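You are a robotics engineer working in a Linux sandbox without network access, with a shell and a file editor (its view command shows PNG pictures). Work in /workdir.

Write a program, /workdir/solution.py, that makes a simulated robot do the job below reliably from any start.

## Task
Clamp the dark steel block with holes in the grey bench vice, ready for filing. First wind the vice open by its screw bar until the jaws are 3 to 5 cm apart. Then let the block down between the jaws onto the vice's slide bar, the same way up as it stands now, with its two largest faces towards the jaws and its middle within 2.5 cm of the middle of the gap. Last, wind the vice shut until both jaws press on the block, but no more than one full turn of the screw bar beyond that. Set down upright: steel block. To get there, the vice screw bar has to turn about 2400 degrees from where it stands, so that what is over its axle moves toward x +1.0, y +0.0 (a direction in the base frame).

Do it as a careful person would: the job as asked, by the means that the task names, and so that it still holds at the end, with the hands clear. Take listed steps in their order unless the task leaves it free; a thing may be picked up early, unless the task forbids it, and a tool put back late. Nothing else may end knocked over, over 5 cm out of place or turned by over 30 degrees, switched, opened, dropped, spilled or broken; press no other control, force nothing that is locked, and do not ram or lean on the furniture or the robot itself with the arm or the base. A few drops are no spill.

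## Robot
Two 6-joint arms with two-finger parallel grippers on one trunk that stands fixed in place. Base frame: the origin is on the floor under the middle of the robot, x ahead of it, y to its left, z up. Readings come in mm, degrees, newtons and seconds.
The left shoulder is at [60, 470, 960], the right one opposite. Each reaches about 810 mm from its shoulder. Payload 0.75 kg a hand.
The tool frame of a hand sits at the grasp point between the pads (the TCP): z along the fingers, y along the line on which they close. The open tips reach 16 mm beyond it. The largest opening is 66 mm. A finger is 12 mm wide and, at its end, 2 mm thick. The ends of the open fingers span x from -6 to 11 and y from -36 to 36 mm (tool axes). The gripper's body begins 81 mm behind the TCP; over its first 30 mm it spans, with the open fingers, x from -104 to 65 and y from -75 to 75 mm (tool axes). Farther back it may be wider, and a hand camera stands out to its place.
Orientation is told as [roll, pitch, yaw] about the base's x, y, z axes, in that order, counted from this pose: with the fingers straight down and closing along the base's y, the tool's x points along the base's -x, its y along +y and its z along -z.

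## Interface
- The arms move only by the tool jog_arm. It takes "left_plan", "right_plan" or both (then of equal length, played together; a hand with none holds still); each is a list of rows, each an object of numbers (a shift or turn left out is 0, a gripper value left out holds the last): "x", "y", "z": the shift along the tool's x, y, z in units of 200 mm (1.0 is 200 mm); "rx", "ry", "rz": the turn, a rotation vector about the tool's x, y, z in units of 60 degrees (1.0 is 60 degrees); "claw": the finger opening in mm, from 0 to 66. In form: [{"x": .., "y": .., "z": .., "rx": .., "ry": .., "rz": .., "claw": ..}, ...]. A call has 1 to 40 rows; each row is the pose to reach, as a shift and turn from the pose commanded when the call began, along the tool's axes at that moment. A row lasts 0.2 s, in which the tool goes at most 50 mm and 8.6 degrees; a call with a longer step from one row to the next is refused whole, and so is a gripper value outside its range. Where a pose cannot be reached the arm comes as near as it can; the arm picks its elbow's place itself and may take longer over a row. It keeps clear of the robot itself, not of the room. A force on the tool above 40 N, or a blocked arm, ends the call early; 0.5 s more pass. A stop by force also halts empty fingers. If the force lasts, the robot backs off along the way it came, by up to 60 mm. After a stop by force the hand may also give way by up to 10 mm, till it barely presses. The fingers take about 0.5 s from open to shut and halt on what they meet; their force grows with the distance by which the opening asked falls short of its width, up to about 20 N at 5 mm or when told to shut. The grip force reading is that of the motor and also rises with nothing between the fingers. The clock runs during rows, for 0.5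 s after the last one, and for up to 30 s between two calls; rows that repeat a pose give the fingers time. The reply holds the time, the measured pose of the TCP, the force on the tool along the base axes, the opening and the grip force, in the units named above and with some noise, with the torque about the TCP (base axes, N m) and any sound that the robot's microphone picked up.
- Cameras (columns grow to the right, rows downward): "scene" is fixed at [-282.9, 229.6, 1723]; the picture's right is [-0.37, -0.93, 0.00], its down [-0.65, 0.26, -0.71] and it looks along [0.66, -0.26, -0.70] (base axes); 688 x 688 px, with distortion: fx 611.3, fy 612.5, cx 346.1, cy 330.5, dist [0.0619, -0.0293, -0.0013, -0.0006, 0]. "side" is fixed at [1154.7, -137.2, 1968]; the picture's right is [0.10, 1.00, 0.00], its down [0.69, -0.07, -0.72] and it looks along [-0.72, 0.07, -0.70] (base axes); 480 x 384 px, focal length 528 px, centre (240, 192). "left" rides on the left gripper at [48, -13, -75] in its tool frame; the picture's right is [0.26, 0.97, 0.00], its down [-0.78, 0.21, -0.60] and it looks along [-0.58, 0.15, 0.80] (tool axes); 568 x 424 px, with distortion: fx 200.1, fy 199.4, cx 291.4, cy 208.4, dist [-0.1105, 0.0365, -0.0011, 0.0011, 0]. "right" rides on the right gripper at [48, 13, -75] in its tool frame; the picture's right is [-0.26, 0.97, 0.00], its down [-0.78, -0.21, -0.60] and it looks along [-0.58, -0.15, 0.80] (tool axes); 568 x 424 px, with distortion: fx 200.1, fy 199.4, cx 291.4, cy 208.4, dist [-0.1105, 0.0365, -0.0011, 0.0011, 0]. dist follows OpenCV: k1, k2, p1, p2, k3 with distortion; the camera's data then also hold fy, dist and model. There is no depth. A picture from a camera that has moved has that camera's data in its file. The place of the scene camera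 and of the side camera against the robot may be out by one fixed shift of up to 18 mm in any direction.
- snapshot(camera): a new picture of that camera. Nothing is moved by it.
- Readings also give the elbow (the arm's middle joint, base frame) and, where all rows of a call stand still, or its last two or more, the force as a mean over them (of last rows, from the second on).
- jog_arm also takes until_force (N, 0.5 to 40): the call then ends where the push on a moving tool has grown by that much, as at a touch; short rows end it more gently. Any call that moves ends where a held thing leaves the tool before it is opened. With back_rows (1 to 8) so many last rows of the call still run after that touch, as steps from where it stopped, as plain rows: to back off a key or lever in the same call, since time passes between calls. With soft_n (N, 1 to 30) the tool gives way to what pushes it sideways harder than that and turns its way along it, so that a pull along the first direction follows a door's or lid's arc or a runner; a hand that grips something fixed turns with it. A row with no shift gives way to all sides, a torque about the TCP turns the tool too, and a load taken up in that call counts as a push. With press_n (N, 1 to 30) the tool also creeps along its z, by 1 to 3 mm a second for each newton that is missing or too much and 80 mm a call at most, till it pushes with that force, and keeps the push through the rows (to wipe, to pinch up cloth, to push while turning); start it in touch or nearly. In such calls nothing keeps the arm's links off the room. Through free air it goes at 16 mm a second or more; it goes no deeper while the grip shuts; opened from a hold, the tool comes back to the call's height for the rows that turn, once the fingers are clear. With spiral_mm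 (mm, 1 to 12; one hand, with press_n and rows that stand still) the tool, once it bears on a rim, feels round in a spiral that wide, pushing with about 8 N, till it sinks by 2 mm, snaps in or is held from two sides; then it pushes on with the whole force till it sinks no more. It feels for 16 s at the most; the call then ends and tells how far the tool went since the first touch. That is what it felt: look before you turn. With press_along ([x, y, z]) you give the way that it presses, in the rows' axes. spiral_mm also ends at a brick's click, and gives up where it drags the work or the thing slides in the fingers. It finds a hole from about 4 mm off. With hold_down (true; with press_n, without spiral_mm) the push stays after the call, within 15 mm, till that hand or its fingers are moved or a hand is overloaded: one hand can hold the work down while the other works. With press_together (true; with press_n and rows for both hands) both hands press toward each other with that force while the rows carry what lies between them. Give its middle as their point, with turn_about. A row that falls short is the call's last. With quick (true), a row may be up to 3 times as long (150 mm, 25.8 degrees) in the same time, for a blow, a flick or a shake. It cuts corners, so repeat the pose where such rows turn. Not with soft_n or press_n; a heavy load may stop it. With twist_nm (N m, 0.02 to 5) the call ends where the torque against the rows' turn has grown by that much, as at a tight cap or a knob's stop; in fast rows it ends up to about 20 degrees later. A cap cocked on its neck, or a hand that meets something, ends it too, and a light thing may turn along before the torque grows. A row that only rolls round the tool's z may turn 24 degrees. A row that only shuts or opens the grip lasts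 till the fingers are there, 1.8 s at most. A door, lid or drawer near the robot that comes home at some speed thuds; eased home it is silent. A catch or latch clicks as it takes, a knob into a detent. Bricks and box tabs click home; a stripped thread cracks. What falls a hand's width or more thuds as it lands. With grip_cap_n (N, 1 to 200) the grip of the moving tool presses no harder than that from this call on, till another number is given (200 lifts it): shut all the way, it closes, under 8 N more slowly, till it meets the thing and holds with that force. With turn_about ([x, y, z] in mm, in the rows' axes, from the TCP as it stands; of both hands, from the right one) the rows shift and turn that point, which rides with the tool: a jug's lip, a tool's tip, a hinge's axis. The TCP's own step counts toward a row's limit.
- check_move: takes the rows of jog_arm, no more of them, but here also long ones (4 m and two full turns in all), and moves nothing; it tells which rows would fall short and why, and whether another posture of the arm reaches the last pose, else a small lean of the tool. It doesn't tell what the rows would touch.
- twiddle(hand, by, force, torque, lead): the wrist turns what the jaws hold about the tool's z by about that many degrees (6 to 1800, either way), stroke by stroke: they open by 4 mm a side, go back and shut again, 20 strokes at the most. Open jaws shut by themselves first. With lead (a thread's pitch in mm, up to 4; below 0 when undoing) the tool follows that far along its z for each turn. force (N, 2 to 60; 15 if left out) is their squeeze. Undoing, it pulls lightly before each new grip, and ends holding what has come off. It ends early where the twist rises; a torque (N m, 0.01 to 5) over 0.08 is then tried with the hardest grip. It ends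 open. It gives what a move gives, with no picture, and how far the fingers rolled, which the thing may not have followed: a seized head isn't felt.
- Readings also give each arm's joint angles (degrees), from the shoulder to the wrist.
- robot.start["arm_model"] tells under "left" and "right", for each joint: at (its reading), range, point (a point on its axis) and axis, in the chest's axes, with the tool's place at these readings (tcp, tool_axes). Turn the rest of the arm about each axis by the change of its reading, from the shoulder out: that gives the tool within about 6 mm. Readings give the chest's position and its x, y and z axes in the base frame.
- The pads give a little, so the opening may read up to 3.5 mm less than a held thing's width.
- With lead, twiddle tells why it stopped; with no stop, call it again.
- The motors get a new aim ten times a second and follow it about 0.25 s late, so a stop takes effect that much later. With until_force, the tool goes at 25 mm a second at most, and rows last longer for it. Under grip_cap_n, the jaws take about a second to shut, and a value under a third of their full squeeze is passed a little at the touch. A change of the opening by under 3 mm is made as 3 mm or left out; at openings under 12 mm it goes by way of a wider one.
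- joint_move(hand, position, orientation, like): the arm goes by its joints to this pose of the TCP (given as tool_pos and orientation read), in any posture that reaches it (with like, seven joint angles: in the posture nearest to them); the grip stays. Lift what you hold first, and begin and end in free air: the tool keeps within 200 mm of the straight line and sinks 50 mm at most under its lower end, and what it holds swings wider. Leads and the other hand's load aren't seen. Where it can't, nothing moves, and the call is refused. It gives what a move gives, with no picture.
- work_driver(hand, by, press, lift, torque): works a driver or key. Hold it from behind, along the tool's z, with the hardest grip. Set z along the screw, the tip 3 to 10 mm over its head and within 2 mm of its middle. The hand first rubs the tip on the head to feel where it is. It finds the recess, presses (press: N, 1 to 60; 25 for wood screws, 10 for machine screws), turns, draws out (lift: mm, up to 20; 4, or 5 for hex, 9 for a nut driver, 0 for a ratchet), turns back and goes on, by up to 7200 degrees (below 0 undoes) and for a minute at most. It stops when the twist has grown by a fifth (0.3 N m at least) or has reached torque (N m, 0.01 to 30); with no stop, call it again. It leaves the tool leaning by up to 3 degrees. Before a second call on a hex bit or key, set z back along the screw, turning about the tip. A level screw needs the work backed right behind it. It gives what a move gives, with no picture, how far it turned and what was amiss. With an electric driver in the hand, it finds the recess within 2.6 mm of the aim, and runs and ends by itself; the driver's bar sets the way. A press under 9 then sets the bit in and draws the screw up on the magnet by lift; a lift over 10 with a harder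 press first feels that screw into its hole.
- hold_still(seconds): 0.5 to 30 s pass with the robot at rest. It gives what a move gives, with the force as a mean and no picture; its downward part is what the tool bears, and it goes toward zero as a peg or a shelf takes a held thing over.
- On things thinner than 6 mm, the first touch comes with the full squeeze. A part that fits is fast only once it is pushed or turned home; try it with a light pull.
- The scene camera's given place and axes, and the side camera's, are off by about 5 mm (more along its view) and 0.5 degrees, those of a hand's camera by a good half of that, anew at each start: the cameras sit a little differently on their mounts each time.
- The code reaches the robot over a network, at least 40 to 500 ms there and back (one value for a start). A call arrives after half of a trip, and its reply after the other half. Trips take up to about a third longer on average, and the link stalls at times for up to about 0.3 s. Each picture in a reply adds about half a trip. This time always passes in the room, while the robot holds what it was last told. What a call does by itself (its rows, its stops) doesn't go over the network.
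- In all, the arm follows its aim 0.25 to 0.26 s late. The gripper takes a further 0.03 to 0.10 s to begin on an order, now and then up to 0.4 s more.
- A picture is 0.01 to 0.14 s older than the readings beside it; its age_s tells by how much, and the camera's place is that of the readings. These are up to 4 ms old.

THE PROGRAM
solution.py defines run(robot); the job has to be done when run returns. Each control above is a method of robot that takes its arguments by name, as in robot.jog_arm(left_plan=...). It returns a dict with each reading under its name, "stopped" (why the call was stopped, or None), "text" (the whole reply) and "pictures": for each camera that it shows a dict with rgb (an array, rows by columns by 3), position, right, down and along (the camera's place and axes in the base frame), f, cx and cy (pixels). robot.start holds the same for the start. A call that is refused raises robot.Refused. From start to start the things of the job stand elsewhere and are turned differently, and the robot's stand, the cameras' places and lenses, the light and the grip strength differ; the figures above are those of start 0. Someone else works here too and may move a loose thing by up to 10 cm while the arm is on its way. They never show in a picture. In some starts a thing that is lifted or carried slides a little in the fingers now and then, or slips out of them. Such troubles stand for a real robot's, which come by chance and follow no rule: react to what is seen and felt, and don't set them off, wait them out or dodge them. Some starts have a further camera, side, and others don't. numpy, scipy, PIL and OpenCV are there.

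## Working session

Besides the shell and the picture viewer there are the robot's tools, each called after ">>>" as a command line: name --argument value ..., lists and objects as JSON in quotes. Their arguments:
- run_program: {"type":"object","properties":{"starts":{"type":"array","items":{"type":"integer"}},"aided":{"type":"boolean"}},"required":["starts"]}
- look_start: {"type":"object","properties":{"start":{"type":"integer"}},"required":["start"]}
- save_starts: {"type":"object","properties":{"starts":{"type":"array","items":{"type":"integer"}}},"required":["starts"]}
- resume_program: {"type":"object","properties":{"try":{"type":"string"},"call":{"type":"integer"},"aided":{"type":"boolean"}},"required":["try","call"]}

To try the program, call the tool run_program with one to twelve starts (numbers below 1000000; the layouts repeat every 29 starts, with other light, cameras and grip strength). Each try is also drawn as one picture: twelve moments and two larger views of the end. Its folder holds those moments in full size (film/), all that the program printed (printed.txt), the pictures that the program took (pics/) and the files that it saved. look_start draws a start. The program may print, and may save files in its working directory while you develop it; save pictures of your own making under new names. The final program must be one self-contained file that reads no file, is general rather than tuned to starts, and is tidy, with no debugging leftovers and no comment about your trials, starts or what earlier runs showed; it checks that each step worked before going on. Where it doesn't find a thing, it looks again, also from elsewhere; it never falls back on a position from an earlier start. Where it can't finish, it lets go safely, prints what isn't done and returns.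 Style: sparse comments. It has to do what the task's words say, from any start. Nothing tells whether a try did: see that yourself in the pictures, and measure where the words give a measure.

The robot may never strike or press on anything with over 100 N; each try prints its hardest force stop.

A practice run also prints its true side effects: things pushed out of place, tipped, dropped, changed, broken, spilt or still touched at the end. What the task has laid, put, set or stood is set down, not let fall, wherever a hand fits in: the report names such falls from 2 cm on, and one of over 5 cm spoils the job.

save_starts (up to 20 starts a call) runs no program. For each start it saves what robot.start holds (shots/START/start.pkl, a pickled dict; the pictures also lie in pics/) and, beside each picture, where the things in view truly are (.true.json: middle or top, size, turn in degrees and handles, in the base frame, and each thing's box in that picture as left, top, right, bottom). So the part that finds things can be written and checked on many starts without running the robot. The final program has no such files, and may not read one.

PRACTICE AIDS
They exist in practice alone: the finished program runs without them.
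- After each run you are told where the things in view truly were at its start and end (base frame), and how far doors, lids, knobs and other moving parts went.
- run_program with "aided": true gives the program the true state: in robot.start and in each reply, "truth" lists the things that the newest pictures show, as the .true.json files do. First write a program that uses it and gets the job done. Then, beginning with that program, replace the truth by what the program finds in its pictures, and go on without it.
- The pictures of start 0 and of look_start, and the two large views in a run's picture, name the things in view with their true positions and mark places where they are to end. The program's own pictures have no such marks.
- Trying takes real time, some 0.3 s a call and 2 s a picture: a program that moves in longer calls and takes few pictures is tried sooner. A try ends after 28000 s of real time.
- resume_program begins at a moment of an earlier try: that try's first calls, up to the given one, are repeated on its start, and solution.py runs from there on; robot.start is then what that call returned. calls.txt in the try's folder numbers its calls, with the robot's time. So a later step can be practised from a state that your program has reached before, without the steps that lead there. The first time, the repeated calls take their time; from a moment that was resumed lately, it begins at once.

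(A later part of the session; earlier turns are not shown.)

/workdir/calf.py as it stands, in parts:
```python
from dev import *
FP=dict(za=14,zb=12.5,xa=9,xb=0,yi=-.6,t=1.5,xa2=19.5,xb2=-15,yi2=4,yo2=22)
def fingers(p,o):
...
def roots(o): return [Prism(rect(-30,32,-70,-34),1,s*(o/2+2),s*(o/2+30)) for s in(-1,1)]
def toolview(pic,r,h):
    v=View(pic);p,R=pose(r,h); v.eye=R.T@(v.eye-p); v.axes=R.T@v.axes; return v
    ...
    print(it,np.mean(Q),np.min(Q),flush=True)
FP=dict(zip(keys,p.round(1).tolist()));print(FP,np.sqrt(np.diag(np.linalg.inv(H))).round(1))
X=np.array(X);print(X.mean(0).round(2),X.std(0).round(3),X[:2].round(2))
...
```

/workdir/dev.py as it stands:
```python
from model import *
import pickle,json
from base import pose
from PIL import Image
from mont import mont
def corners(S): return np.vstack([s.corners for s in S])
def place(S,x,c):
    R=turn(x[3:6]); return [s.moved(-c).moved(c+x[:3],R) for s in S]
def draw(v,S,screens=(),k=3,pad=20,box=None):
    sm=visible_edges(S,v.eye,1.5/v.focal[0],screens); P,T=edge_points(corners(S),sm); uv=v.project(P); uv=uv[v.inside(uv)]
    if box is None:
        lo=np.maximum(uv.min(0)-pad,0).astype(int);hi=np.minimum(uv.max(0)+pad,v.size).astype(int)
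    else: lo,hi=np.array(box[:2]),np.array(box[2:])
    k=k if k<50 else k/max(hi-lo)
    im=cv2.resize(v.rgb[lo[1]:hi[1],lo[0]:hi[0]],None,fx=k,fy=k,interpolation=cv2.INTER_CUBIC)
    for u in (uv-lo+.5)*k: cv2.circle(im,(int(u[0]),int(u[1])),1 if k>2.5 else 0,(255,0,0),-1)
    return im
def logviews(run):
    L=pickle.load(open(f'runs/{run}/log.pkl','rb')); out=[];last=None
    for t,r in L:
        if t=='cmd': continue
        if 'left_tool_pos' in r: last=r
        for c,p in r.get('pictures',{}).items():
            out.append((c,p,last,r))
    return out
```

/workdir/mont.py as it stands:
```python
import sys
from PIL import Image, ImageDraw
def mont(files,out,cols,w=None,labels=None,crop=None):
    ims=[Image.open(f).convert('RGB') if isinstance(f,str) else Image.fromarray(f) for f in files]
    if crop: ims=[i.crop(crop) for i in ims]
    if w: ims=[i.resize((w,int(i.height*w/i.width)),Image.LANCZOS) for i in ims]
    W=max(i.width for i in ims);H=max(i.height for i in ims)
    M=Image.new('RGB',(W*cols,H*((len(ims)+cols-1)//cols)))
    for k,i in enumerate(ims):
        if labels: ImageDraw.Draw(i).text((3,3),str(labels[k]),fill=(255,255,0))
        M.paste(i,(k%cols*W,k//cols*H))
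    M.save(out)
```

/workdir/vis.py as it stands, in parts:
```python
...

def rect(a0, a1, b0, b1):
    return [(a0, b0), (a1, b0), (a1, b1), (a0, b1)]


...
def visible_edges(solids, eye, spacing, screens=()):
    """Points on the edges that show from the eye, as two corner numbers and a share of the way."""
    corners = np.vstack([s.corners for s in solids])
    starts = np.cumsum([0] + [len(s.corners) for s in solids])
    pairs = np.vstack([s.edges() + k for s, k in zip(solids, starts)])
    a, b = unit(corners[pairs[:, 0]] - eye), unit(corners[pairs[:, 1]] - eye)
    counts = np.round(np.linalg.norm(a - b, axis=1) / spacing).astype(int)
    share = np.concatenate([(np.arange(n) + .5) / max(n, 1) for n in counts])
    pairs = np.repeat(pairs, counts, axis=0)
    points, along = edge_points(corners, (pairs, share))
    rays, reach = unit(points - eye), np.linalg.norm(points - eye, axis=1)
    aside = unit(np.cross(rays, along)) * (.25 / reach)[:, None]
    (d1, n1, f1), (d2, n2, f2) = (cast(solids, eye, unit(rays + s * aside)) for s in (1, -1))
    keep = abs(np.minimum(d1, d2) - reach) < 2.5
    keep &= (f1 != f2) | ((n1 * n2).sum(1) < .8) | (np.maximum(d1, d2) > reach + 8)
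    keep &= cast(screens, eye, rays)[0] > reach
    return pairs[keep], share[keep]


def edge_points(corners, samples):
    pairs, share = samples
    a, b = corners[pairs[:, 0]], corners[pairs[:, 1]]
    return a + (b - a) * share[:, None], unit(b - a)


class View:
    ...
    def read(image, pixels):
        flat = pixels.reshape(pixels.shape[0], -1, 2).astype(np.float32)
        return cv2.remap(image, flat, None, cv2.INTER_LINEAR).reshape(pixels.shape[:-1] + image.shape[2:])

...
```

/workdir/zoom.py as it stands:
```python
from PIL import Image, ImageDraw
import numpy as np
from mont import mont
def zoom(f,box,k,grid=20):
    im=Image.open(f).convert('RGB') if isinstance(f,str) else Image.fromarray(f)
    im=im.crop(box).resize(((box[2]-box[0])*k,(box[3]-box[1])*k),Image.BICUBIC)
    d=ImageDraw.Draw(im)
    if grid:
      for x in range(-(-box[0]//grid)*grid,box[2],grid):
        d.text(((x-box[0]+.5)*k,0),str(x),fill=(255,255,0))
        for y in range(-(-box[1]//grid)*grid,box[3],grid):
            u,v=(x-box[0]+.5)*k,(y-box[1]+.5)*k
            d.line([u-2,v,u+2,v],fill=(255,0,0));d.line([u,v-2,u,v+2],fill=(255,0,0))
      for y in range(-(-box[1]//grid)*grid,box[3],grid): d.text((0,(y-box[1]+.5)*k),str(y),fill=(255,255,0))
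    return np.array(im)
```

View /workdir/v/a.png

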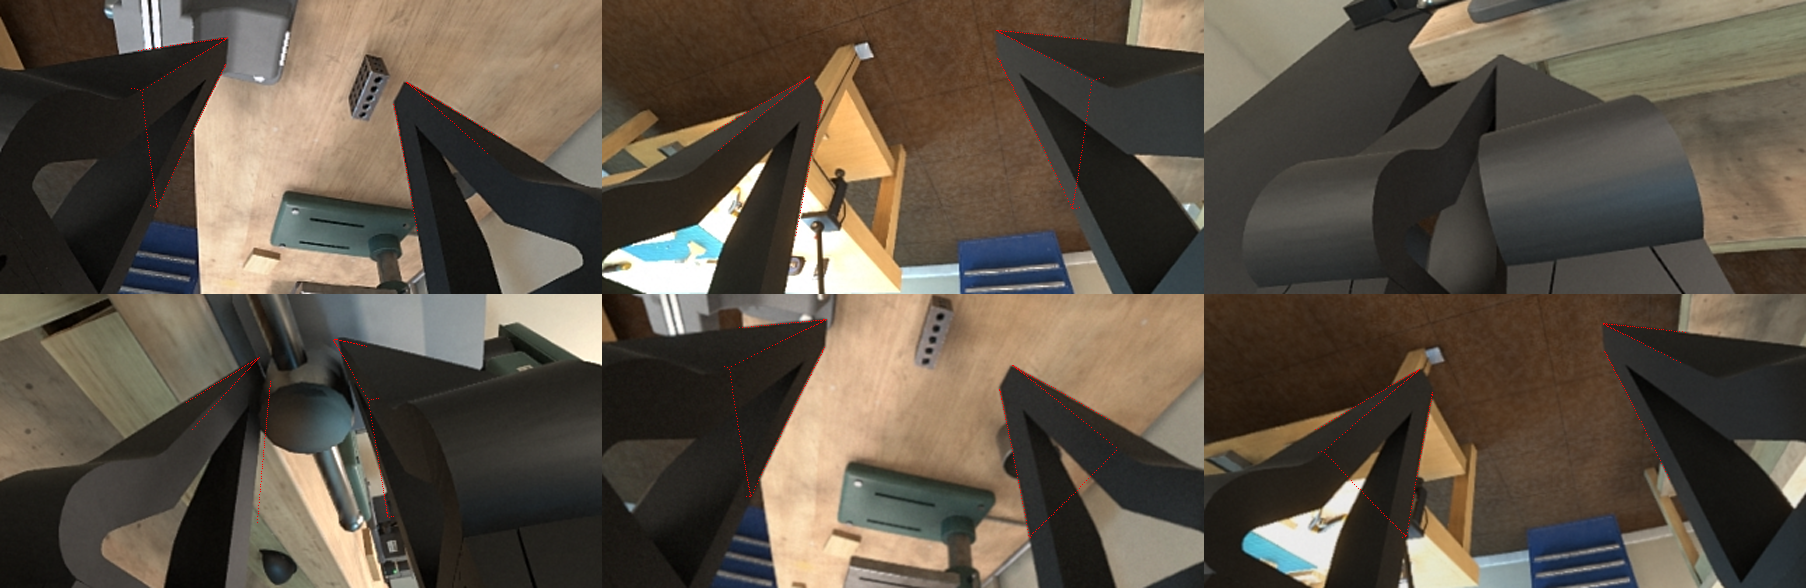

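```bash
cd /workdir; python3 - <<'E'
s=open('vis.py').read()
s=s.replace('''def rect(a0''','''class Wire(Prism):
    """Edges that are always in sight."""

    def __init__(self, corners, pairs):
        self.corners, self.pairs = np.array(corners, float), np.array(pairs)

    def edges(self):
        return self.pairs


def rect(a0''')
s=s.replace('''    points, along = edge_points(corners, (pairs, share))
''','''    if isinstance(solids[0], Wire):
        return pairs, share
    points, along = edge_points(corners, (pairs, share))
''')
open('vis.py','w').write(s)
s=open('calf.py').read()
a=s.index("FP=dict(za");b=s.index("def toolview")
s=s[:a]+"""FP=dict(enumerate(np.array([[8.4,-.6,12.4],[0.1,-1.6,10.8],[17.5,18,-30],[-15,3.3,-38],[1.8,1.6,-4.9],[-9.5,4.4,-38]]).ravel()))
def fingers(p,o):
    c=np.array(list(p.values())).reshape(-1,3)+[0,o/2,0]
    return [Wire(c*[1,s,1],[(0,1),(0,2),(1,3),(4,5)] if o>60 else [(0,2)]) for s in(-1,1)]
def roots(o): return []
"""+s[b:]
s=s.replace("print(FP,","print(p.reshape(-1,3).round(1).tolist(),").replace("/4.**2","/2.**2")
open('calf.py','w').write(s)
E
time python3 calf.py
```

```text
0 0.7519680745020989 0.6678159435475346
1 0.9201177760437105 0.8140837085167432
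2 0.9287299586392973 0.8284363349410447
3 0.9283574627884684 0.8297412047248136
4 0.928397218103419 0.8302290852572529
5 0.9273078459377994 0.8310330275085073
[[9.4, -0.9, 14.3], [0.2, -1.4, 12.3], [17.7, 19.4, -29.4], [-17.5, 3.5, -37.1], [3.0, 0.6, -5.4], [-8.8, 3.8, -38.3]] [0.3 0.2 0.6 0.4 0.2 0.6 0.4 0.9 1.8 0.8 0.3 1.9 0.8 0.3 1.9 0.8 0.3 1.9]
[ 0.01 -0.3   0.05  0.    0.    0.  ] [2.532e+00 1.751e+00 2.450e+00 1.000e-03 1.000e-03 2.000e-03] [[-2.41  2.14 -0.29  0.   -0.    0.  ]
 [ 0.97 -1.85 -2.64  0.   -0.    0.  ]]
real	0m39.676s
user	1m0.265s
sys	0m2.332s
```

View /workdir/v/a.png

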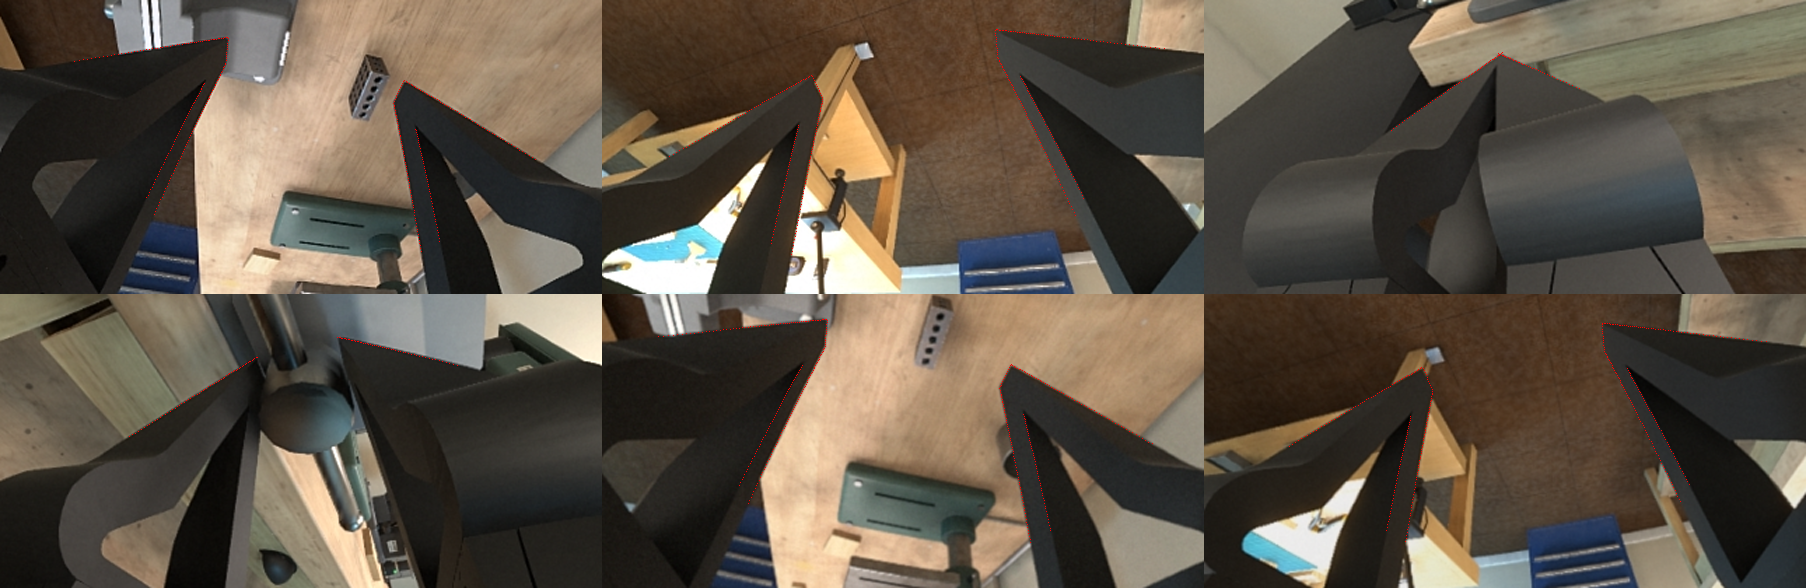

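```bash
cd /workdir; python3 -c "
from zoom import *
P='runs/003_start0/pics/'
mont([zoom(P+'033_left.png',(240,70,360,210),4,0),zoom(P+'026_left.png',(410,145,510,245),5,0),zoom('runs/005_start0/pics/138_left.png',(405,130,490,215),6,0)],'v/a.png',3)
"
```

```text
(no output)
```

View /workdir/v/a.png

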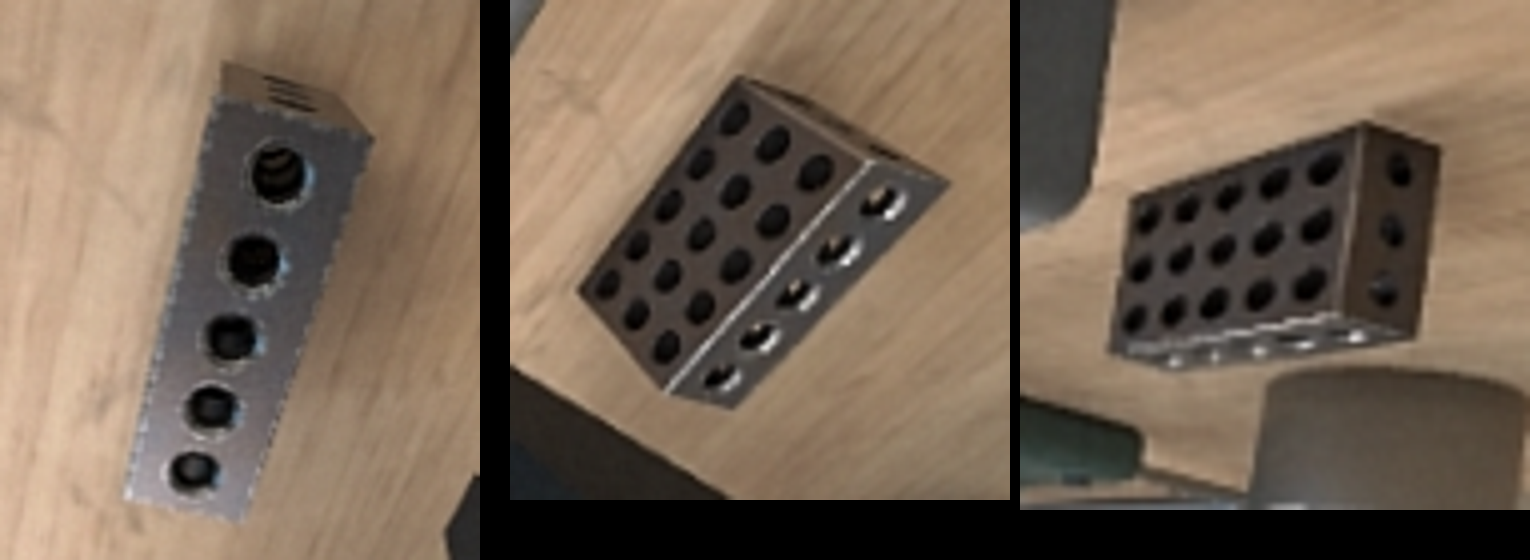

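```bash
cd /workdir; ls -la; cat vis.py
```

```text
total 120784
drwxr-xr-x  7 agent agent      4096 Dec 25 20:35 .
drwxr-xr-x 22 root  root       4096 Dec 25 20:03 ..
-rw-r--r--  1 agent agent      4218 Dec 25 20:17 ba.py
-rw-r--r--  1 agent agent      2448 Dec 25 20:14 base.py
-rw-r--r--  1 agent agent      1983 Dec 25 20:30 cal.py
-rw-r--r--  1 agent agent      2561 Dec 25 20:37 calf.py
-rw-r--r--  1 agent agent       701 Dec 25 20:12 crop.py
-rw-r--r--  1 agent agent      1105 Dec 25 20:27 dev.py
-rw-r--r--  1 agent agent      1068 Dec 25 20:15 ex1.py
-rw-r--r--  1 agent agent      1120 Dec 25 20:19 ex2.py
-rw-r--r--  1 agent agent      1838 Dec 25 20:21 ex3.py
-rw-r--r--  1 agent agent 123546518 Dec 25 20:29 fits.pkl
-rw-r--r--  1 agent agent      1081 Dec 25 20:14 kin.py
-rw-r--r--  1 agent agent      1659 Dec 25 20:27 model.py
-rw-r--r--  1 agent agent       613 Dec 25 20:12 mont.py
-rw-r--r--  1 agent agent       560 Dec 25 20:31 par.json
drwxr-xr-x  2 agent agent      4096 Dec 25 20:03 pics
drwxr-xr-x  5 agent agent      4096 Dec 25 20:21 runs
drwxr-xr-x 42 agent agent      4096 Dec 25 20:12 shots
-rw-r--r--  1 agent agent      4286 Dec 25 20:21 solution.py
drwxr-xr-x  3 agent agent      4096 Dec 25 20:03 start0
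-rw-r--r--  1 agent agent       596 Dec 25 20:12 summ.py
-rw-r--r--  1 agent agent      6841 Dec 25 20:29 t1.out
-rw-r--r--  1 agent agent      1427 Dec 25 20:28 t1.py
-rw-r--r--  1 agent agent      1390 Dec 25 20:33 t2.py
-rw-r--r--  1 agent agent      2205 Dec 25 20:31 tri.py
drwxr-xr-x  2 agent agent      4096 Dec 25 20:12 v
-rw-r--r--  1 agent agent     11857 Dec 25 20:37 vis.py
-rw-r--r--  1 agent agent       743 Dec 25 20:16 zoom.py
import cv2
import numpy as np
from scipy.spatial.transform import Rotation as Rot


def unit(v):
    v = np.asarray(v, float)
    return v / np.maximum(np.linalg.norm(v, axis=-1, keepdims=True), 1e-9)


def turn(vector):
    return Rot.from_rotvec(vector).as_matrix()


def about(axis, degrees):
    return turn(np.eye(3)[axis] * np.radians(degrees))


class Prism:
    """A convex outline drawn out along one axis; its edges are looked for in the pictures."""

    def __init__(self, outline, axis, low, high, finish=0):
        outline = np.array(outline, float)
        self.corners = np.vstack([np.insert(outline, axis, end, axis=1) for end in (low, high)])
        self.finish = finish

    def moved(self, shift=(0, 0, 0), rotation=np.eye(3)):
        self.corners = self.corners @ rotation.T + shift
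        return self

    def edges(self):
        n = len(self.corners) // 2
        i = np.arange(n)
        return np.c_[np.r_[i, i + n, i], np.r_[(i + 1) % n, (i + 1) % n + n, i + n]]

    def planes(self):
        low, high = np.split(self.corners, 2)
        normals = np.vstack([np.cross(np.roll(low, -1, 0) - low, high - low),
                             np.cross(low[1] - low[0], low[2] - low[0]),
                             np.cross(high[1] - high[0], high[2] - high[0])])
        points = np.vstack([low, low[0], high[0]])
        normals = unit(normals) * np.sign(((points - self.corners.mean(0)) * normals).sum(1))[:, None]
        return normals, (normals * points).sum(1)


class Wire(Prism):
    """Edges that are always in sight."""

    def __init__(self, corners, pairs):
        self.corners, self.pairs = np.array(corners, float), np.array(pairs)

    def edges(self):
        return self.pairs


def rect(a0, a1, b0, b1):
    return [(a0, b0), (a1, b0), (a1, b1), (a0, b1)]


def circle(radius, sides=16, a=0, b=0):
    t = np.arange(sides) * 2 * np.pi / sides
    return np.c_[a + radius * np.cos(t), b + radius * np.sin(t)]


def cast(solids, eye, rays):
    """Distance, normal and finish of the first surface that each ray meets."""
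    depth, normal, finish = np.full(len(rays), np.inf), np.zeros((len(rays), 3)), np.full(len(rays), -1)
    for solid in solids:
        normals, offsets = solid.planes()
        slope = rays @ normals.T
        t = (offsets - normals @ eye) / np.where(abs(slope) < 1e-9, 1e-9, slope)
        entry = np.where(slope <= -1e-9, t, -np.inf)
        near, far = entry.max(1), np.where(slope > -1e-9, t, np.inf).min(1)
        hit = (near < far) & (near > 0) & (near < depth)
        depth[hit], normal[hit], finish[hit] = near[hit], normals[entry[hit].argmax(1)], solid.finish
    return depth, normal, finish


def visible_edges(solids, eye, spacing, screens=()):
    """Points on the edges that show from the eye, as two corner numbers and a share of the way."""
    corners = np.vstack([s.corners for s in solids])
    starts = np.cumsum([0] + [len(s.corners) for s in solids])
    pairs = np.vstack([s.edges() + k for s, k in zip(solids, starts)])
    a, b = unit(corners[pairs[:, 0]] - eye), unit(corners[pairs[:, 1]] - eye)
    counts = np.round(np.linalg.norm(a - b, axis=1) / spacing).astype(int)
    share = np.concatenate([(np.arange(n) + .5) / max(n, 1) for n in counts])
    pairs = np.repeat(pairs, counts, axis=0)
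    if isinstance(solids[0], Wire):
        return pairs, share
    points, along = edge_points(corners, (pairs, share))
    rays, reach = unit(points - eye), np.linalg.norm(points - eye, axis=1)
    aside = unit(np.cross(rays, along)) * (.25 / reach)[:, None]
    (d1, n1, f1), (d2, n2, f2) = (cast(solids, eye, unit(rays + s * aside)) for s in (1, -1))
    keep = abs(np.minimum(d1, d2) - reach) < 2.5
    keep &= (f1 != f2) | ((n1 * n2).sum(1) < .8) | (np.maximum(d1, d2) > reach + 8)
    keep &= cast(screens, eye, rays)[0] > reach
    return pairs[keep], share[keep]


def edge_points(corners, samples):
    pairs, share = samples
    a, b = corners[pairs[:, 0]], corners[pairs[:, 1]]
    return a + (b - a) * share[:, None], unit(b - a)


class View:
    def __init__(self, picture):
        self.rgb = picture['rgb']
        self.eye = np.array(picture['position'], float)
        u, _, vt = np.linalg.svd(np.array([picture['right'], picture['down'], picture['along']], float).T)
        self.axes = u @ vt
        self.focal = np.array([picture['f'], picture.get('fy', picture['f'])])
        self.centre = np.array([picture['cx'], picture['cy']])
        self.dist = np.array(picture.get('dist', np.zeros(5)), float)
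        self.size = np.array(self.rgb.shape[1::-1])
        self.tone = cv2.GaussianBlur(np.log(self.rgb.astype(np.float32) + 25), (0, 0), .7)
        mix = np.array([[.5, .6, .5], [1.4, 0, -1.4], [-.7, 1.4, -.7]], np.float32)
        gx, gy = (cv2.Scharr(self.tone @ mix.T, -1, *d, scale=1 / 32) for d in ((1, 0), (0, 1)))
        self.tensor = np.dstack([(gx * gx - gy * gy).sum(2), 2 * (gx * gy).sum(2)])
        self.maps = {}

    def project(self, points):
        c = (points - self.eye) @ self.axes
        z = np.maximum(c[..., 2], 1)
        x, y = c[..., 0] / z, c[..., 1] / z
        k1, k2, p1, p2, k3 = self.dist
        r = np.minimum(x * x + y * y, 4)
        gain = 1 + r * (k1 + r * (k2 + r * k3))
        u = x * gain + 2 * p1 * x * y + p2 * (r + 2 * x * x)
        v = y * gain + p1 * (r + 2 * y * y) + 2 * p2 * x * y
        return np.stack([u, v], -1) * self.focal + self.centre

    def inside(self, pixels, margin=2):
        return ((pixels > margin) & (pixels < self.size - 1 - margin)).all(-1)

    def normals(self, points, along):
        t = unit(self.project(points + along) - self.project(points))
        return np.stack([-t[..., 1], t[..., 0]], -1)

    @staticmethod
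    def read(image, pixels):
        flat = pixels.reshape(pixels.shape[0], -1, 2).astype(np.float32)
        return cv2.remap(image, flat, None, cv2.INTER_LINEAR).reshape(pixels.shape[:-1] + image.shape[2:])

    @staticmethod
    def strength(tensor, normals):
        nx, ny = normals[..., 0], normals[..., 1]
        e = np.sqrt(np.maximum(2 * (tensor[..., 0] * (nx * nx - ny * ny) + tensor[..., 1] * 2 * nx * ny)
                               - np.linalg.norm(tensor, axis=-1), 0))
        return e

    def edge_maps(self, slack):
        """For twelve directions: how much of an edge lies within the slack of each pixel."""
        if slack not in self.maps:
            layers = []
            for a in np.arange(12) * np.pi / 12:
                e = self.strength(self.tensor, np.array([np.cos(a), np.sin(a)], np.float32))
                e = e * e / (e * e + .04 ** 2)
                wide = cv2.GaussianBlur(e, (0, 0), slack)
                layers.append(np.sqrt(wide * min(slack, 3)) - .5 * np.sqrt(cv2.GaussianBlur(e, (0, 0), 3 * slack + 3) * min(slack, 3)))
            self.maps[slack] = np.array(layers)
        return self.maps[slack]

    def match(self, points, normals, slack):
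        """Mean edge score of each set of points."""
        pixels = self.project(points)
        u, v = np.moveaxis(np.clip(np.rint(pixels), 0, self.size - 1).astype(int), -1, 0)
        layer = np.rint(np.arctan2(normals[..., 1], normals[..., 0]) * 12 / np.pi).astype(int) % 12
        return (self.edge_maps(slack)[layer, v, u] * self.inside(pixels)).mean(-1)

    def nearest_edges(self, pixels, normals, reach):
        """How far along its normal each pixel lies from the likeliest edge, and how clear that edge is."""
        steps = np.arange(-reach - 1, reach + 1.01, .5)
        line = pixels[:, None] + steps[:, None] * normals[:, None]
        tangents = normals[:, None, ::-1] * [1, -1]
        e = self.strength(sum(self.read(self.tensor, line + k * tangents) for k in (-1.2, 0, 1.2)) / 3, normals[:, None])
        e = cv2.GaussianBlur(e, (3, 1), 0)
        before, here, after = e[:, :-2], e[:, 1:-1], e[:, 2:]
        clear = here ** 2 / (here ** 2 + .025 ** 2) * ((here >= before) & (here > after))
        best = (clear * here ** .3 * np.exp(-(steps[1:-1] / reach) ** 2)).argmax(1)
        before, here, after, clear = (q[np.arange(len(e)), best] for q in (before, here, after, clear))
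        shift = steps[1:-1][best] + np.clip(.25 * (before - after) / np.minimum(before - 2 * here + after, -1e-9), -.5, .5)
        return shift, clear * self.inside(pixels)


def posed(build, state):
    """A model at a state: position, rotation vector, then the model's own variables."""
    return [s.moved(state[:3], turn(state[3:6])) for s in build(*state[6:])]


def corners_of(solids):
    return np.vstack([s.corners for s in solids])


def outline(view, build, state, screens, pixels=4):
    """Visible edge points, their directions, and how the points move with each variable."""
    solids = posed(build, state)
    samples = visible_edges(solids, view.eye, pixels / view.focal[0], screens)
    points, along = edge_points(corners_of(solids), samples)
    keep = view.inside(view.project(points), -30)
    samples = samples[0][keep], samples[1][keep]
    points, along = points[keep], along[keep]
    slopes = [np.tile(e, (len(points), 1)) for e in np.eye(3)]
    for e in np.eye(len(state))[3:] * 1e-3:
        slopes.append((edge_points(corners_of(posed(build, state + e)), samples)[0] - points) * 1e3)
    return points, along, np.array(slopes)


def refine(view, build, state, prior, spread, screens=(), reaches=(5, 3, 2)):
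    """Pulls the model's edges onto the picture's; gives the state and the share of edges found."""
    for reach in reaches:
        start, along, slopes = outline(view, build, state, screens, 3)
        if len(start) < 15:
            return state, 0.
        pixels, normals = view.project(start), view.normals(start, along)
        small = np.minimum(spread, [.1] * 3 + [1e-3] * 3 + [1e-2] * (len(state) - 6))
        jacobian = ((view.project(start + slopes * small[:, None, None]) - pixels) * normals).sum(-1).T / small
        step = np.zeros(len(state))
        for _ in range(3):
            moved = jacobian @ step
            shift, clear = view.nearest_edges(pixels + moved[:, None] * normals, normals, reach)
            for _ in range(4):
                miss = moved + shift - jacobian @ step
                weight = clear / (1 + (miss / (.3 * reach)) ** 2) * .5
                step = np.linalg.solve(jacobian.T @ (jacobian * weight[:, None]) + np.diag(spread ** -2.),
                                       jacobian.T @ (weight * (moved + shift)) + (prior - state) / spread ** 2)
        state = state + step
    seen = view.inside(pixels)
    return state, (clear * np.exp(-(miss / 1.2) ** 2)).sum() / max(seen.sum(), .6 * len(seen))


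def search(view, build, prior, spread, screens=(), tries=4):
    """Random search round the prior, narrowing in on the best few states, each then refined."""
    points, along, slopes = outline(view, build, prior, screens, 5)
    if len(points) < 15:
        return prior, 0.
    normals, random = view.normals(points, along), np.random.default_rng(0)
    slopes = slopes.reshape(len(prior), -1)

    def score(steps, slack):
        moved = points + (steps @ slopes).reshape(len(steps), -1, 3)
        return view.match(moved, normals, slack) - .002 * ((steps / spread) ** 2).sum(1)

    steps = random.normal(size=(4000, len(prior))) * spread
    steps[:, 3:] *= .5
    steps = steps[np.argsort(-score(steps, 3))[:24]]
    for slack, scale in ((3, .3), (3, .2), (1.5, .15), (1.5, .1), (1.5, .06)):
        near = steps[:, None] + random.normal(size=(len(steps), 60, len(prior))) * spread * scale
        near[:, 0] = steps
        marks = score(near.reshape(-1, len(prior)), slack).reshape(len(steps), -1)
        steps = near[np.arange(len(steps)), marks.argmax(1)][np.argsort(-marks.max(1))]
    found = [refine(view, build, prior + step, prior, spread, screens) for step in steps[:tries]]
    return max(found, key=lambda f: f[1])
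```

```bash
cd /workdir; cat model.py; echo ------; cat dev.py; echo ------; cat base.py; echo ------; cat kin.py; echo -----; cat ex3.py; echo; cat par.json; cat mont.py zoom.py crop.py
```

```text
from vis import *
PAR=dict(W=71,Ht=123.8,Hj=97,yh=26,yh2=26,yb=34.3,yb2=37.3,wb=37.2,wb2=37.2,yr=115.6,Hr=66.6,bx=68.4,by=91.5,bz=20.1,br=9,Lb=72,Lk=80,yhub=88.5,bw=85.7,by0=-8.1,by1=120.8,bt=12.6,yf=56.3,Hf=69.3,yk=42.7,Hk=94.4,ybar=76.5,Hb=30,
 yp=7,yp2=7,y0=1,y02=1,Hp=100,Wp=71,Htp=123.8,yi=8,yi2=10,yc=62,ws=22,Hs=64,Hs0=28,rh=15.5,rb=4.5,rk=6.5,Ha=46,rc=18)
def vice(p,gap=0,ang=0):
    globals().update(p)
    q=np.radians([0,30,60,90])
    arc=np.c_[np.cos(q),np.sin(q)]*rc
    base=np.vstack([arc+[bw-rc,by1-rc],arc[::-1]*[-1,1]+[-bw+rc,by1-rc],-arc+[-bw+rc,by0+rc],arc[::-1]*[1,-1]+[bw-rc,by0+rc]])
    fixed=[Prism(base,2,0,bt),Prism(rect(yi2,yr,bt-1,Hr),0,-wb2,wb2),Prism([(yi2,Hr-1),(yc,Hr-1),(yb2,Ht),(yi2,Ht)],0,-wb2,wb2),
      Prism(rect(yp2,yh2,Hj,Ht),0,-W,W),Prism(rect(y02,yp2,Hp,Htp),0,-Wp,Wp,1)]+[Prism(circle(br,12,s*bx,by),2,bt,bz,1) for s in(-1,1)]
    mov=[Prism([(-yi,Hb),(-yi,Hk),(-yk,Hk),(-yf,Hf),(-yf,Hb)],0,-wb,wb),Prism([(-yi,Hk-1),(-yi,Ht),(-yb,Ht),(-yk,Hk-1)],0,-wb,wb),
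      Prism(rect(-yh,-yp,Hj,Ht),0,-W,W),Prism(rect(-yp,-y0,Hp,Htp),0,-Wp,Wp,1),Prism(rect(-yi-1,110,Hs0,Hs),0,-ws,ws,1),Prism(circle(rh,16,0,Ha),1,-yhub,-yf,1)]
    bar=[Prism(circle(rb,12),0,-Lb,Lb,1),Prism(circle(rk,12),0,Lb,Lk,1),Prism(circle(rk,12),0,-Lk,-Lb,1)]
    mov+=[s.moved([0,-ybar,Ha],about(1,ang)) for s in bar]
    return fixed+[s.moved([0,-gap,0]) for s in mov]
def finger_screens(p,R,opening):
    out=[]
    for s in (-1,1):
        f=Prism([(-3,21),(-3,-70),(50,-70),(45,-25),(5,21)],0,-14,12).moved([0,opening/2,0])
        f.corners[f.corners[:,2]<0,0]*=1.5
        f.corners*=[1,s,1]
        out.append(f.moved(p,R))
    return out
------
from model import *
import pickle,json
from base import pose
from PIL import Image
from mont import mont
def corners(S): return np.vstack([s.corners for s in S])
def place(S,x,c):
    R=turn(x[3:6]); return [s.moved(-c).moved(c+x[:3],R) for s in S]
def draw(v,S,screens=(),k=3,pad=20,box=None):
    sm=visible_edges(S,v.eye,1.5/v.focal[0],screens); P,T=edge_points(corners(S),sm); uv=v.project(P); uv=uv[v.inside(uv)]
    if box is None:
        lo=np.maximum(uv.min(0)-pad,0).astype(int);hi=np.minimum(uv.max(0)+pad,v.size).astype(int)
    else: lo,hi=np.array(box[:2]),np.array(box[2:])
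    k=k if k<50 else k/max(hi-lo)
    im=cv2.resize(v.rgb[lo[1]:hi[1],lo[0]:hi[0]],None,fx=k,fy=k,interpolation=cv2.INTER_CUBIC)
    for u in (uv-lo+.5)*k: cv2.circle(im,(int(u[0]),int(u[1])),1 if k>2.5 else 0,(255,0,0),-1)
    return im
def logviews(run):
    L=pickle.load(open(f'runs/{run}/log.pkl','rb')); out=[];last=None
    for t,r in L:
        if t=='cmd': continue
        if 'left_tool_pos' in r: last=r
        for c,p in r.get('pictures',{}).items():
            out.append((c,p,last,r))
    return out
------
import numpy as np, pickle, time
from scipy.spatial.transform import Rotation as Rot
R0=np.diag([-1.,1,-1])
def pose(r,h):
    return np.array(r[h+'_tool_pos'],float), Rot.from_euler('xyz',r[h+'_orientation'],degrees=True).as_matrix()@R0
def rpy(R): return Rot.from_matrix(R@R0).as_euler('xyz',degrees=True)
def frame(z,x):
    z=np.array(z,float);z/=np.linalg.norm(z);x=np.array(x,float);x-=z*(x@z);x/=np.linalg.norm(x)
    return np.column_stack([x,np.cross(z,x),z])
def row(d,w,claw=None):
    r=dict(x=d[0]/200,y=d[1]/200,z=d[2]/200,rx=np.degrees(w[0])/60,ry=np.degrees(w[1])/60,rz=np.degrees(w[2])/60)
    r={k:float(v) for k,v in r.items()}
    if claw is not None: r['claw']=float(claw)
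    return r
class Bot:
    def __init__(s,robot):
        s.r=robot; s.last=robot.start; s.cmd={h:pose(robot.start,h) for h in('left','right')}; s.log=[]
    def note(s,tag,r,h=None):
        s.last=r
        s.log.append((tag,r))
        if h:
            print(tag,'t',r['time_s'],r[h+'_tool_pos'],r[h+'_orientation'],'F',r[h+'_force'],'T',r[h+'_torque'],'o',r[h+'_opening'],r[h+'_grasp_force'],'q',r[h+'_joint angles'],r['stopped'],list(r.get('pictures',{})))
    def path(s,h,poses,claw=None,tag='',**k):
        p0,R=s.cmd[h]
        rows=[row(R.T@(p-p0),Rot.from_matrix(R.T@Q).as_rotvec(),claw) for p,Q in poses]
        r=s.r.jog_arm(**{h+'_plan':rows},**k)
        s.cmd[h]=poses[-1] if not r['stopped'] else pose(r,h)
        s.note(tag,r,h); return r
    def go(s,h,p,Q=None,claw=None,step=30,tag='go',**k):
        p0,R=s.cmd[h]; p=np.array(p,float); Q=R if Q is None else Q
        w=Rot.from_matrix(R.T@Q).as_rotvec()
        n=int(max(1,np.ceil(np.linalg.norm(p-p0)/step),np.ceil(np.degrees(np.linalg.norm(w))/7)))
        P=[(p0+(p-p0)*i/n,R@Rot.from_rotvec(w*i/n).as_matrix()) for i in range(1,n+1)]
        for i in range(0,n,40): r=s.path(h,P[i:i+40],claw,tag,**k)
        return r
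    def jm(s,h,p,Q,like=None):
        k={} if like is None else dict(like=list(map(float,like)))
        r=s.r.joint_move(hand=h,position=[float(v) for v in p],orientation=[float(v) for v in rpy(Q)],**k)
        s.cmd[h]=(np.array(p,float),Q); s.note('jm',r,h); return r
    def snap(s,c):
        r=s.r.snapshot(camera=c); s.log.append(('snap',r)); return r
    def save(s): pickle.dump(s.log,open('log.pkl','wb'))
def truth(r,name):
    t=r['truth']
    if isinstance(t,dict): t=t.get('things',t)
    for x in t:
        if x['name']==name: return x
------
import pickle,numpy as np
from scipy.spatial.transform import Rotation as Rot
from scipy.optimize import least_squares
from base import *
M=pickle.load(open('shots/0/start.pkl','rb'))['arm_model']
def fk(h,q):
    m=M[h]; R=np.eye(3); t=np.zeros(3)
    for a,p,q0,qi in zip(m['axis'],m['point'],m['at'],q):
        a=np.array(a);p=np.array(p)
        if not a.any(): continue
        Q=Rot.from_rotvec(a/np.linalg.norm(a)*np.radians(qi-q0)).as_matrix()
        t=t+R@(p-Q@p); R=R@Q
    return R@np.array(m['tcp'])+t+[0,0,960], R@np.array(m['tool_axes']).T
def ik(h,p,Q,q0):
    def f(q):
        a,R=fk(h,q); return np.r_[a-p,200*Rot.from_matrix(R.T@Q).as_rotvec(),q[2]]
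    s=least_squares(f,q0); return s.x.round(0),round(s.cost,2)
if __name__=='__main__':
    for x in (350,450):
      for y in (-160,-70,73):
        for xx,n in (([0,0,1],'camtop'),([0,0,-1],'cambot'),([-1,0,0],'cam-x'),([1,0,0],'cam+x')):
            print(x,y,n,ik('right',np.array([x,y,926]),frame([0,1,0],xx),[40,30,0,90,60,-60,0]),ik('right',np.array([x,y,926]),frame([0,1,0],xx),[40,30,0,90,-60,60,0]))
-----
def rz(a): return Rot.from_euler('z',a,degrees=True).as_matrix()
def run(robot):
    b=Bot(robot)
    hub=np.array(truth(robot.start,'vice screw bar')['centre'])
    off=np.array([23,-14,11.])
    Q=frame([0.087,1,0.044],[0,0,1])
    b.jm('right',hub+[0,-200,80],Q,like=[35,31,0,120,121,74,25])
    b.go('left',hub+[-40,80,190],R0)
    corr=np.zeros(3)
    def servo(p,Q,n=4,claw=None):
        nonlocal corr
        for i in range(n):
            r=b.go('right',p+corr,Q,claw=claw,tag='servo'); m,Mr=pose(r,'right')
            b.log.append(('cmd',(p+corr,Q,r['right_joint angles'])))
            if np.linalg.norm(p-m)<2.5: break
            corr=corr+(p-m)
    Q=Q@rz(-90)
    servo(hub+off+[0,-60,0],Q)
    for k in range(15):
        p=hub+off+[0,-3-3*k,0]
        servo(p,Q,2)
        b.go('right',b.cmd['right'][0],claw=0,tag='shut')
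        c=b.cmd['right'][0]
        b.path('right',[(c+[0,-3*i/12,0],Q@rz(15*i)) for i in range(1,13)],tag='roll')
        c=b.cmd['right'][0]
        b.path('right',[(c,Q@rz(180))]*3+[(c+[0,-22*i,0],Q@rz(180)) for i in (1,2,2)],claw=66,tag='back')
        c=b.cmd['right'][0]
        r=b.path('right',[(c,Q@rz(180-20*i)) for i in range(1,10)],tag='unroll')
        if k%4==0 or k==14:
            r=b.snap('right');r=b.snap('left'); print(truth(r,'vice screw bar')['now'],truth(r,'vice jaw')['now'])
    b.go('right',hub+[0,-180,60],Q@rz(90)); b.snap('right')
    b.go('right',hub+[80,-120,130]); b.snap('right')
    b.go('left',hub+[-40,55,170],R0); b.snap('left')
    b.go('left',hub+[-100,55,130],R0); b.snap('left')
    b.go('left',hub+[0,55,130],R0); b.snap('left')
    b.go('left',hub+[0,20,150],R0); b.snap('left')
    b.go('left',hub+[0,120,150],R0); b.snap('left');b.snap('scene'); b.snap('side')
    b.go('left',hub+[-130,55,100],frame([1,0,-.8],[-1,0,0])); b.snap('left')
    b.save()

{"W": 71.3, "Ht": 123.7, "Hj": 97.1, "yh": 25.7, "yh2": 26.5, "yb": 34.5, "yb2": 37.5, "wb": 36.9, "wb2": 38.4, "yr": 115.4, "Hr": 68.0, "bx": 67.3, "by": 91.5, "bz": 20.8, "br": 8.3, "Lb": 72.1, "Lk": 79.7, "yhub": 87.2, "bw": 85.2, "by0": -8.6, "by1": 121.5, "bt": 11.3, "yf": 56.3, "Hf": 69.0, "yk": 42.2, "Hk": 92.2, "ybar": 75.1, "Hb": 29.9, "yp": 7.5, "yp2": 7.7, "y0": 1.5, "y02": 1.5, "Hp": 100.1, "Wp": 71.6, "Htp": 123.9, "yi": 9.1, "yi2": 10.5, "yc": 62.1, "ws": 21.4, "Hs": 60.7, "Hs0": 27.7, "rh": 13.9, "rb": 4.5, "rk": 5.7, "Ha": 46, "rc": 19.8}import sys
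from PIL import Image, ImageDraw
def mont(files,out,cols,w=None,labels=None,crop=None):
    ims=[Image.open(f).convert('RGB') if isinstance(f,str) else Image.fromarray(f) for f in files]
    if crop: ims=[i.crop(crop) for i in ims]
    if w: ims=[i.resize((w,int(i.height*w/i.width)),Image.LANCZOS) for i in ims]
    W=max(i.width for i in ims);H=max(i.height for i in ims)
    M=Image.new('RGB',(W*cols,H*((len(ims)+cols-1)//cols)))
    for k,i in enumerate(ims):
        if labels: ImageDraw.Draw(i).text((3,3),str(labels[k]),fill=(255,255,0))
        M.paste(i,(k%cols*W,k//cols*H))
    M.save(out)
from PIL import Image, ImageDraw
import numpy as np
from mont import mont
def zoom(f,box,k,grid=20):
    im=Image.open(f).convert('RGB') if isinstance(f,str) else Image.fromarray(f)
    im=im.crop(box).resize(((box[2]-box[0])*k,(box[3]-box[1])*k),Image.BICUBIC)
    d=ImageDraw.Draw(im)
    if grid:
      for x in range(-(-box[0]//grid)*grid,box[2],grid):
        d.text(((x-box[0]+.5)*k,0),str(x),fill=(255,255,0))
        for y in range(-(-box[1]//grid)*grid,box[3],grid):
            u,v=(x-box[0]+.5)*k,(y-box[1]+.5)*k
            d.line([u-2,v,u+2,v],fill=(255,0,0));d.line([u,v-2,u,v+2],fill=(255,0,0))
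      for y in range(-(-box[1]//grid)*grid,box[3],grid): d.text((0,(y-box[1]+.5)*k),str(y),fill=(255,255,0))
    return np.array(im)
import json,sys
from PIL import Image
from mont import mont
import numpy as np
def crop(s,cam,pad=15,names=('vice screw bar','vice jaw')):
    im=Image.open(f'shots/{s}/pics/000_{cam}.png').convert('RGB')
    b=np.array([t['box'] for t in json.load(open(f'shots/{s}/pics/000_{cam}.true.json'))['things'] if t['name'] in names and t.get('box')])
    x0,y0,x1,y1=b[:,0].min(),b[:,1].min(),b[:,2].max(),b[:,3].max()
    cx,cy=(x0+x1)/2,(y0+y1)/2; r=max(x1-x0,y1-y0)/2+pad
    return np.array(im.crop((int(cx-r),int(cy-r),int(cx+r),int(cy+r))).resize((440,440),Image.BICUBIC))
if __name__=='__main__':
    S=[0,7,13,21,22,27,28,34,33,25,18,29]
    mont([crop(s,'scene',25) for s in S],'v/a.png',4,None,S)
```

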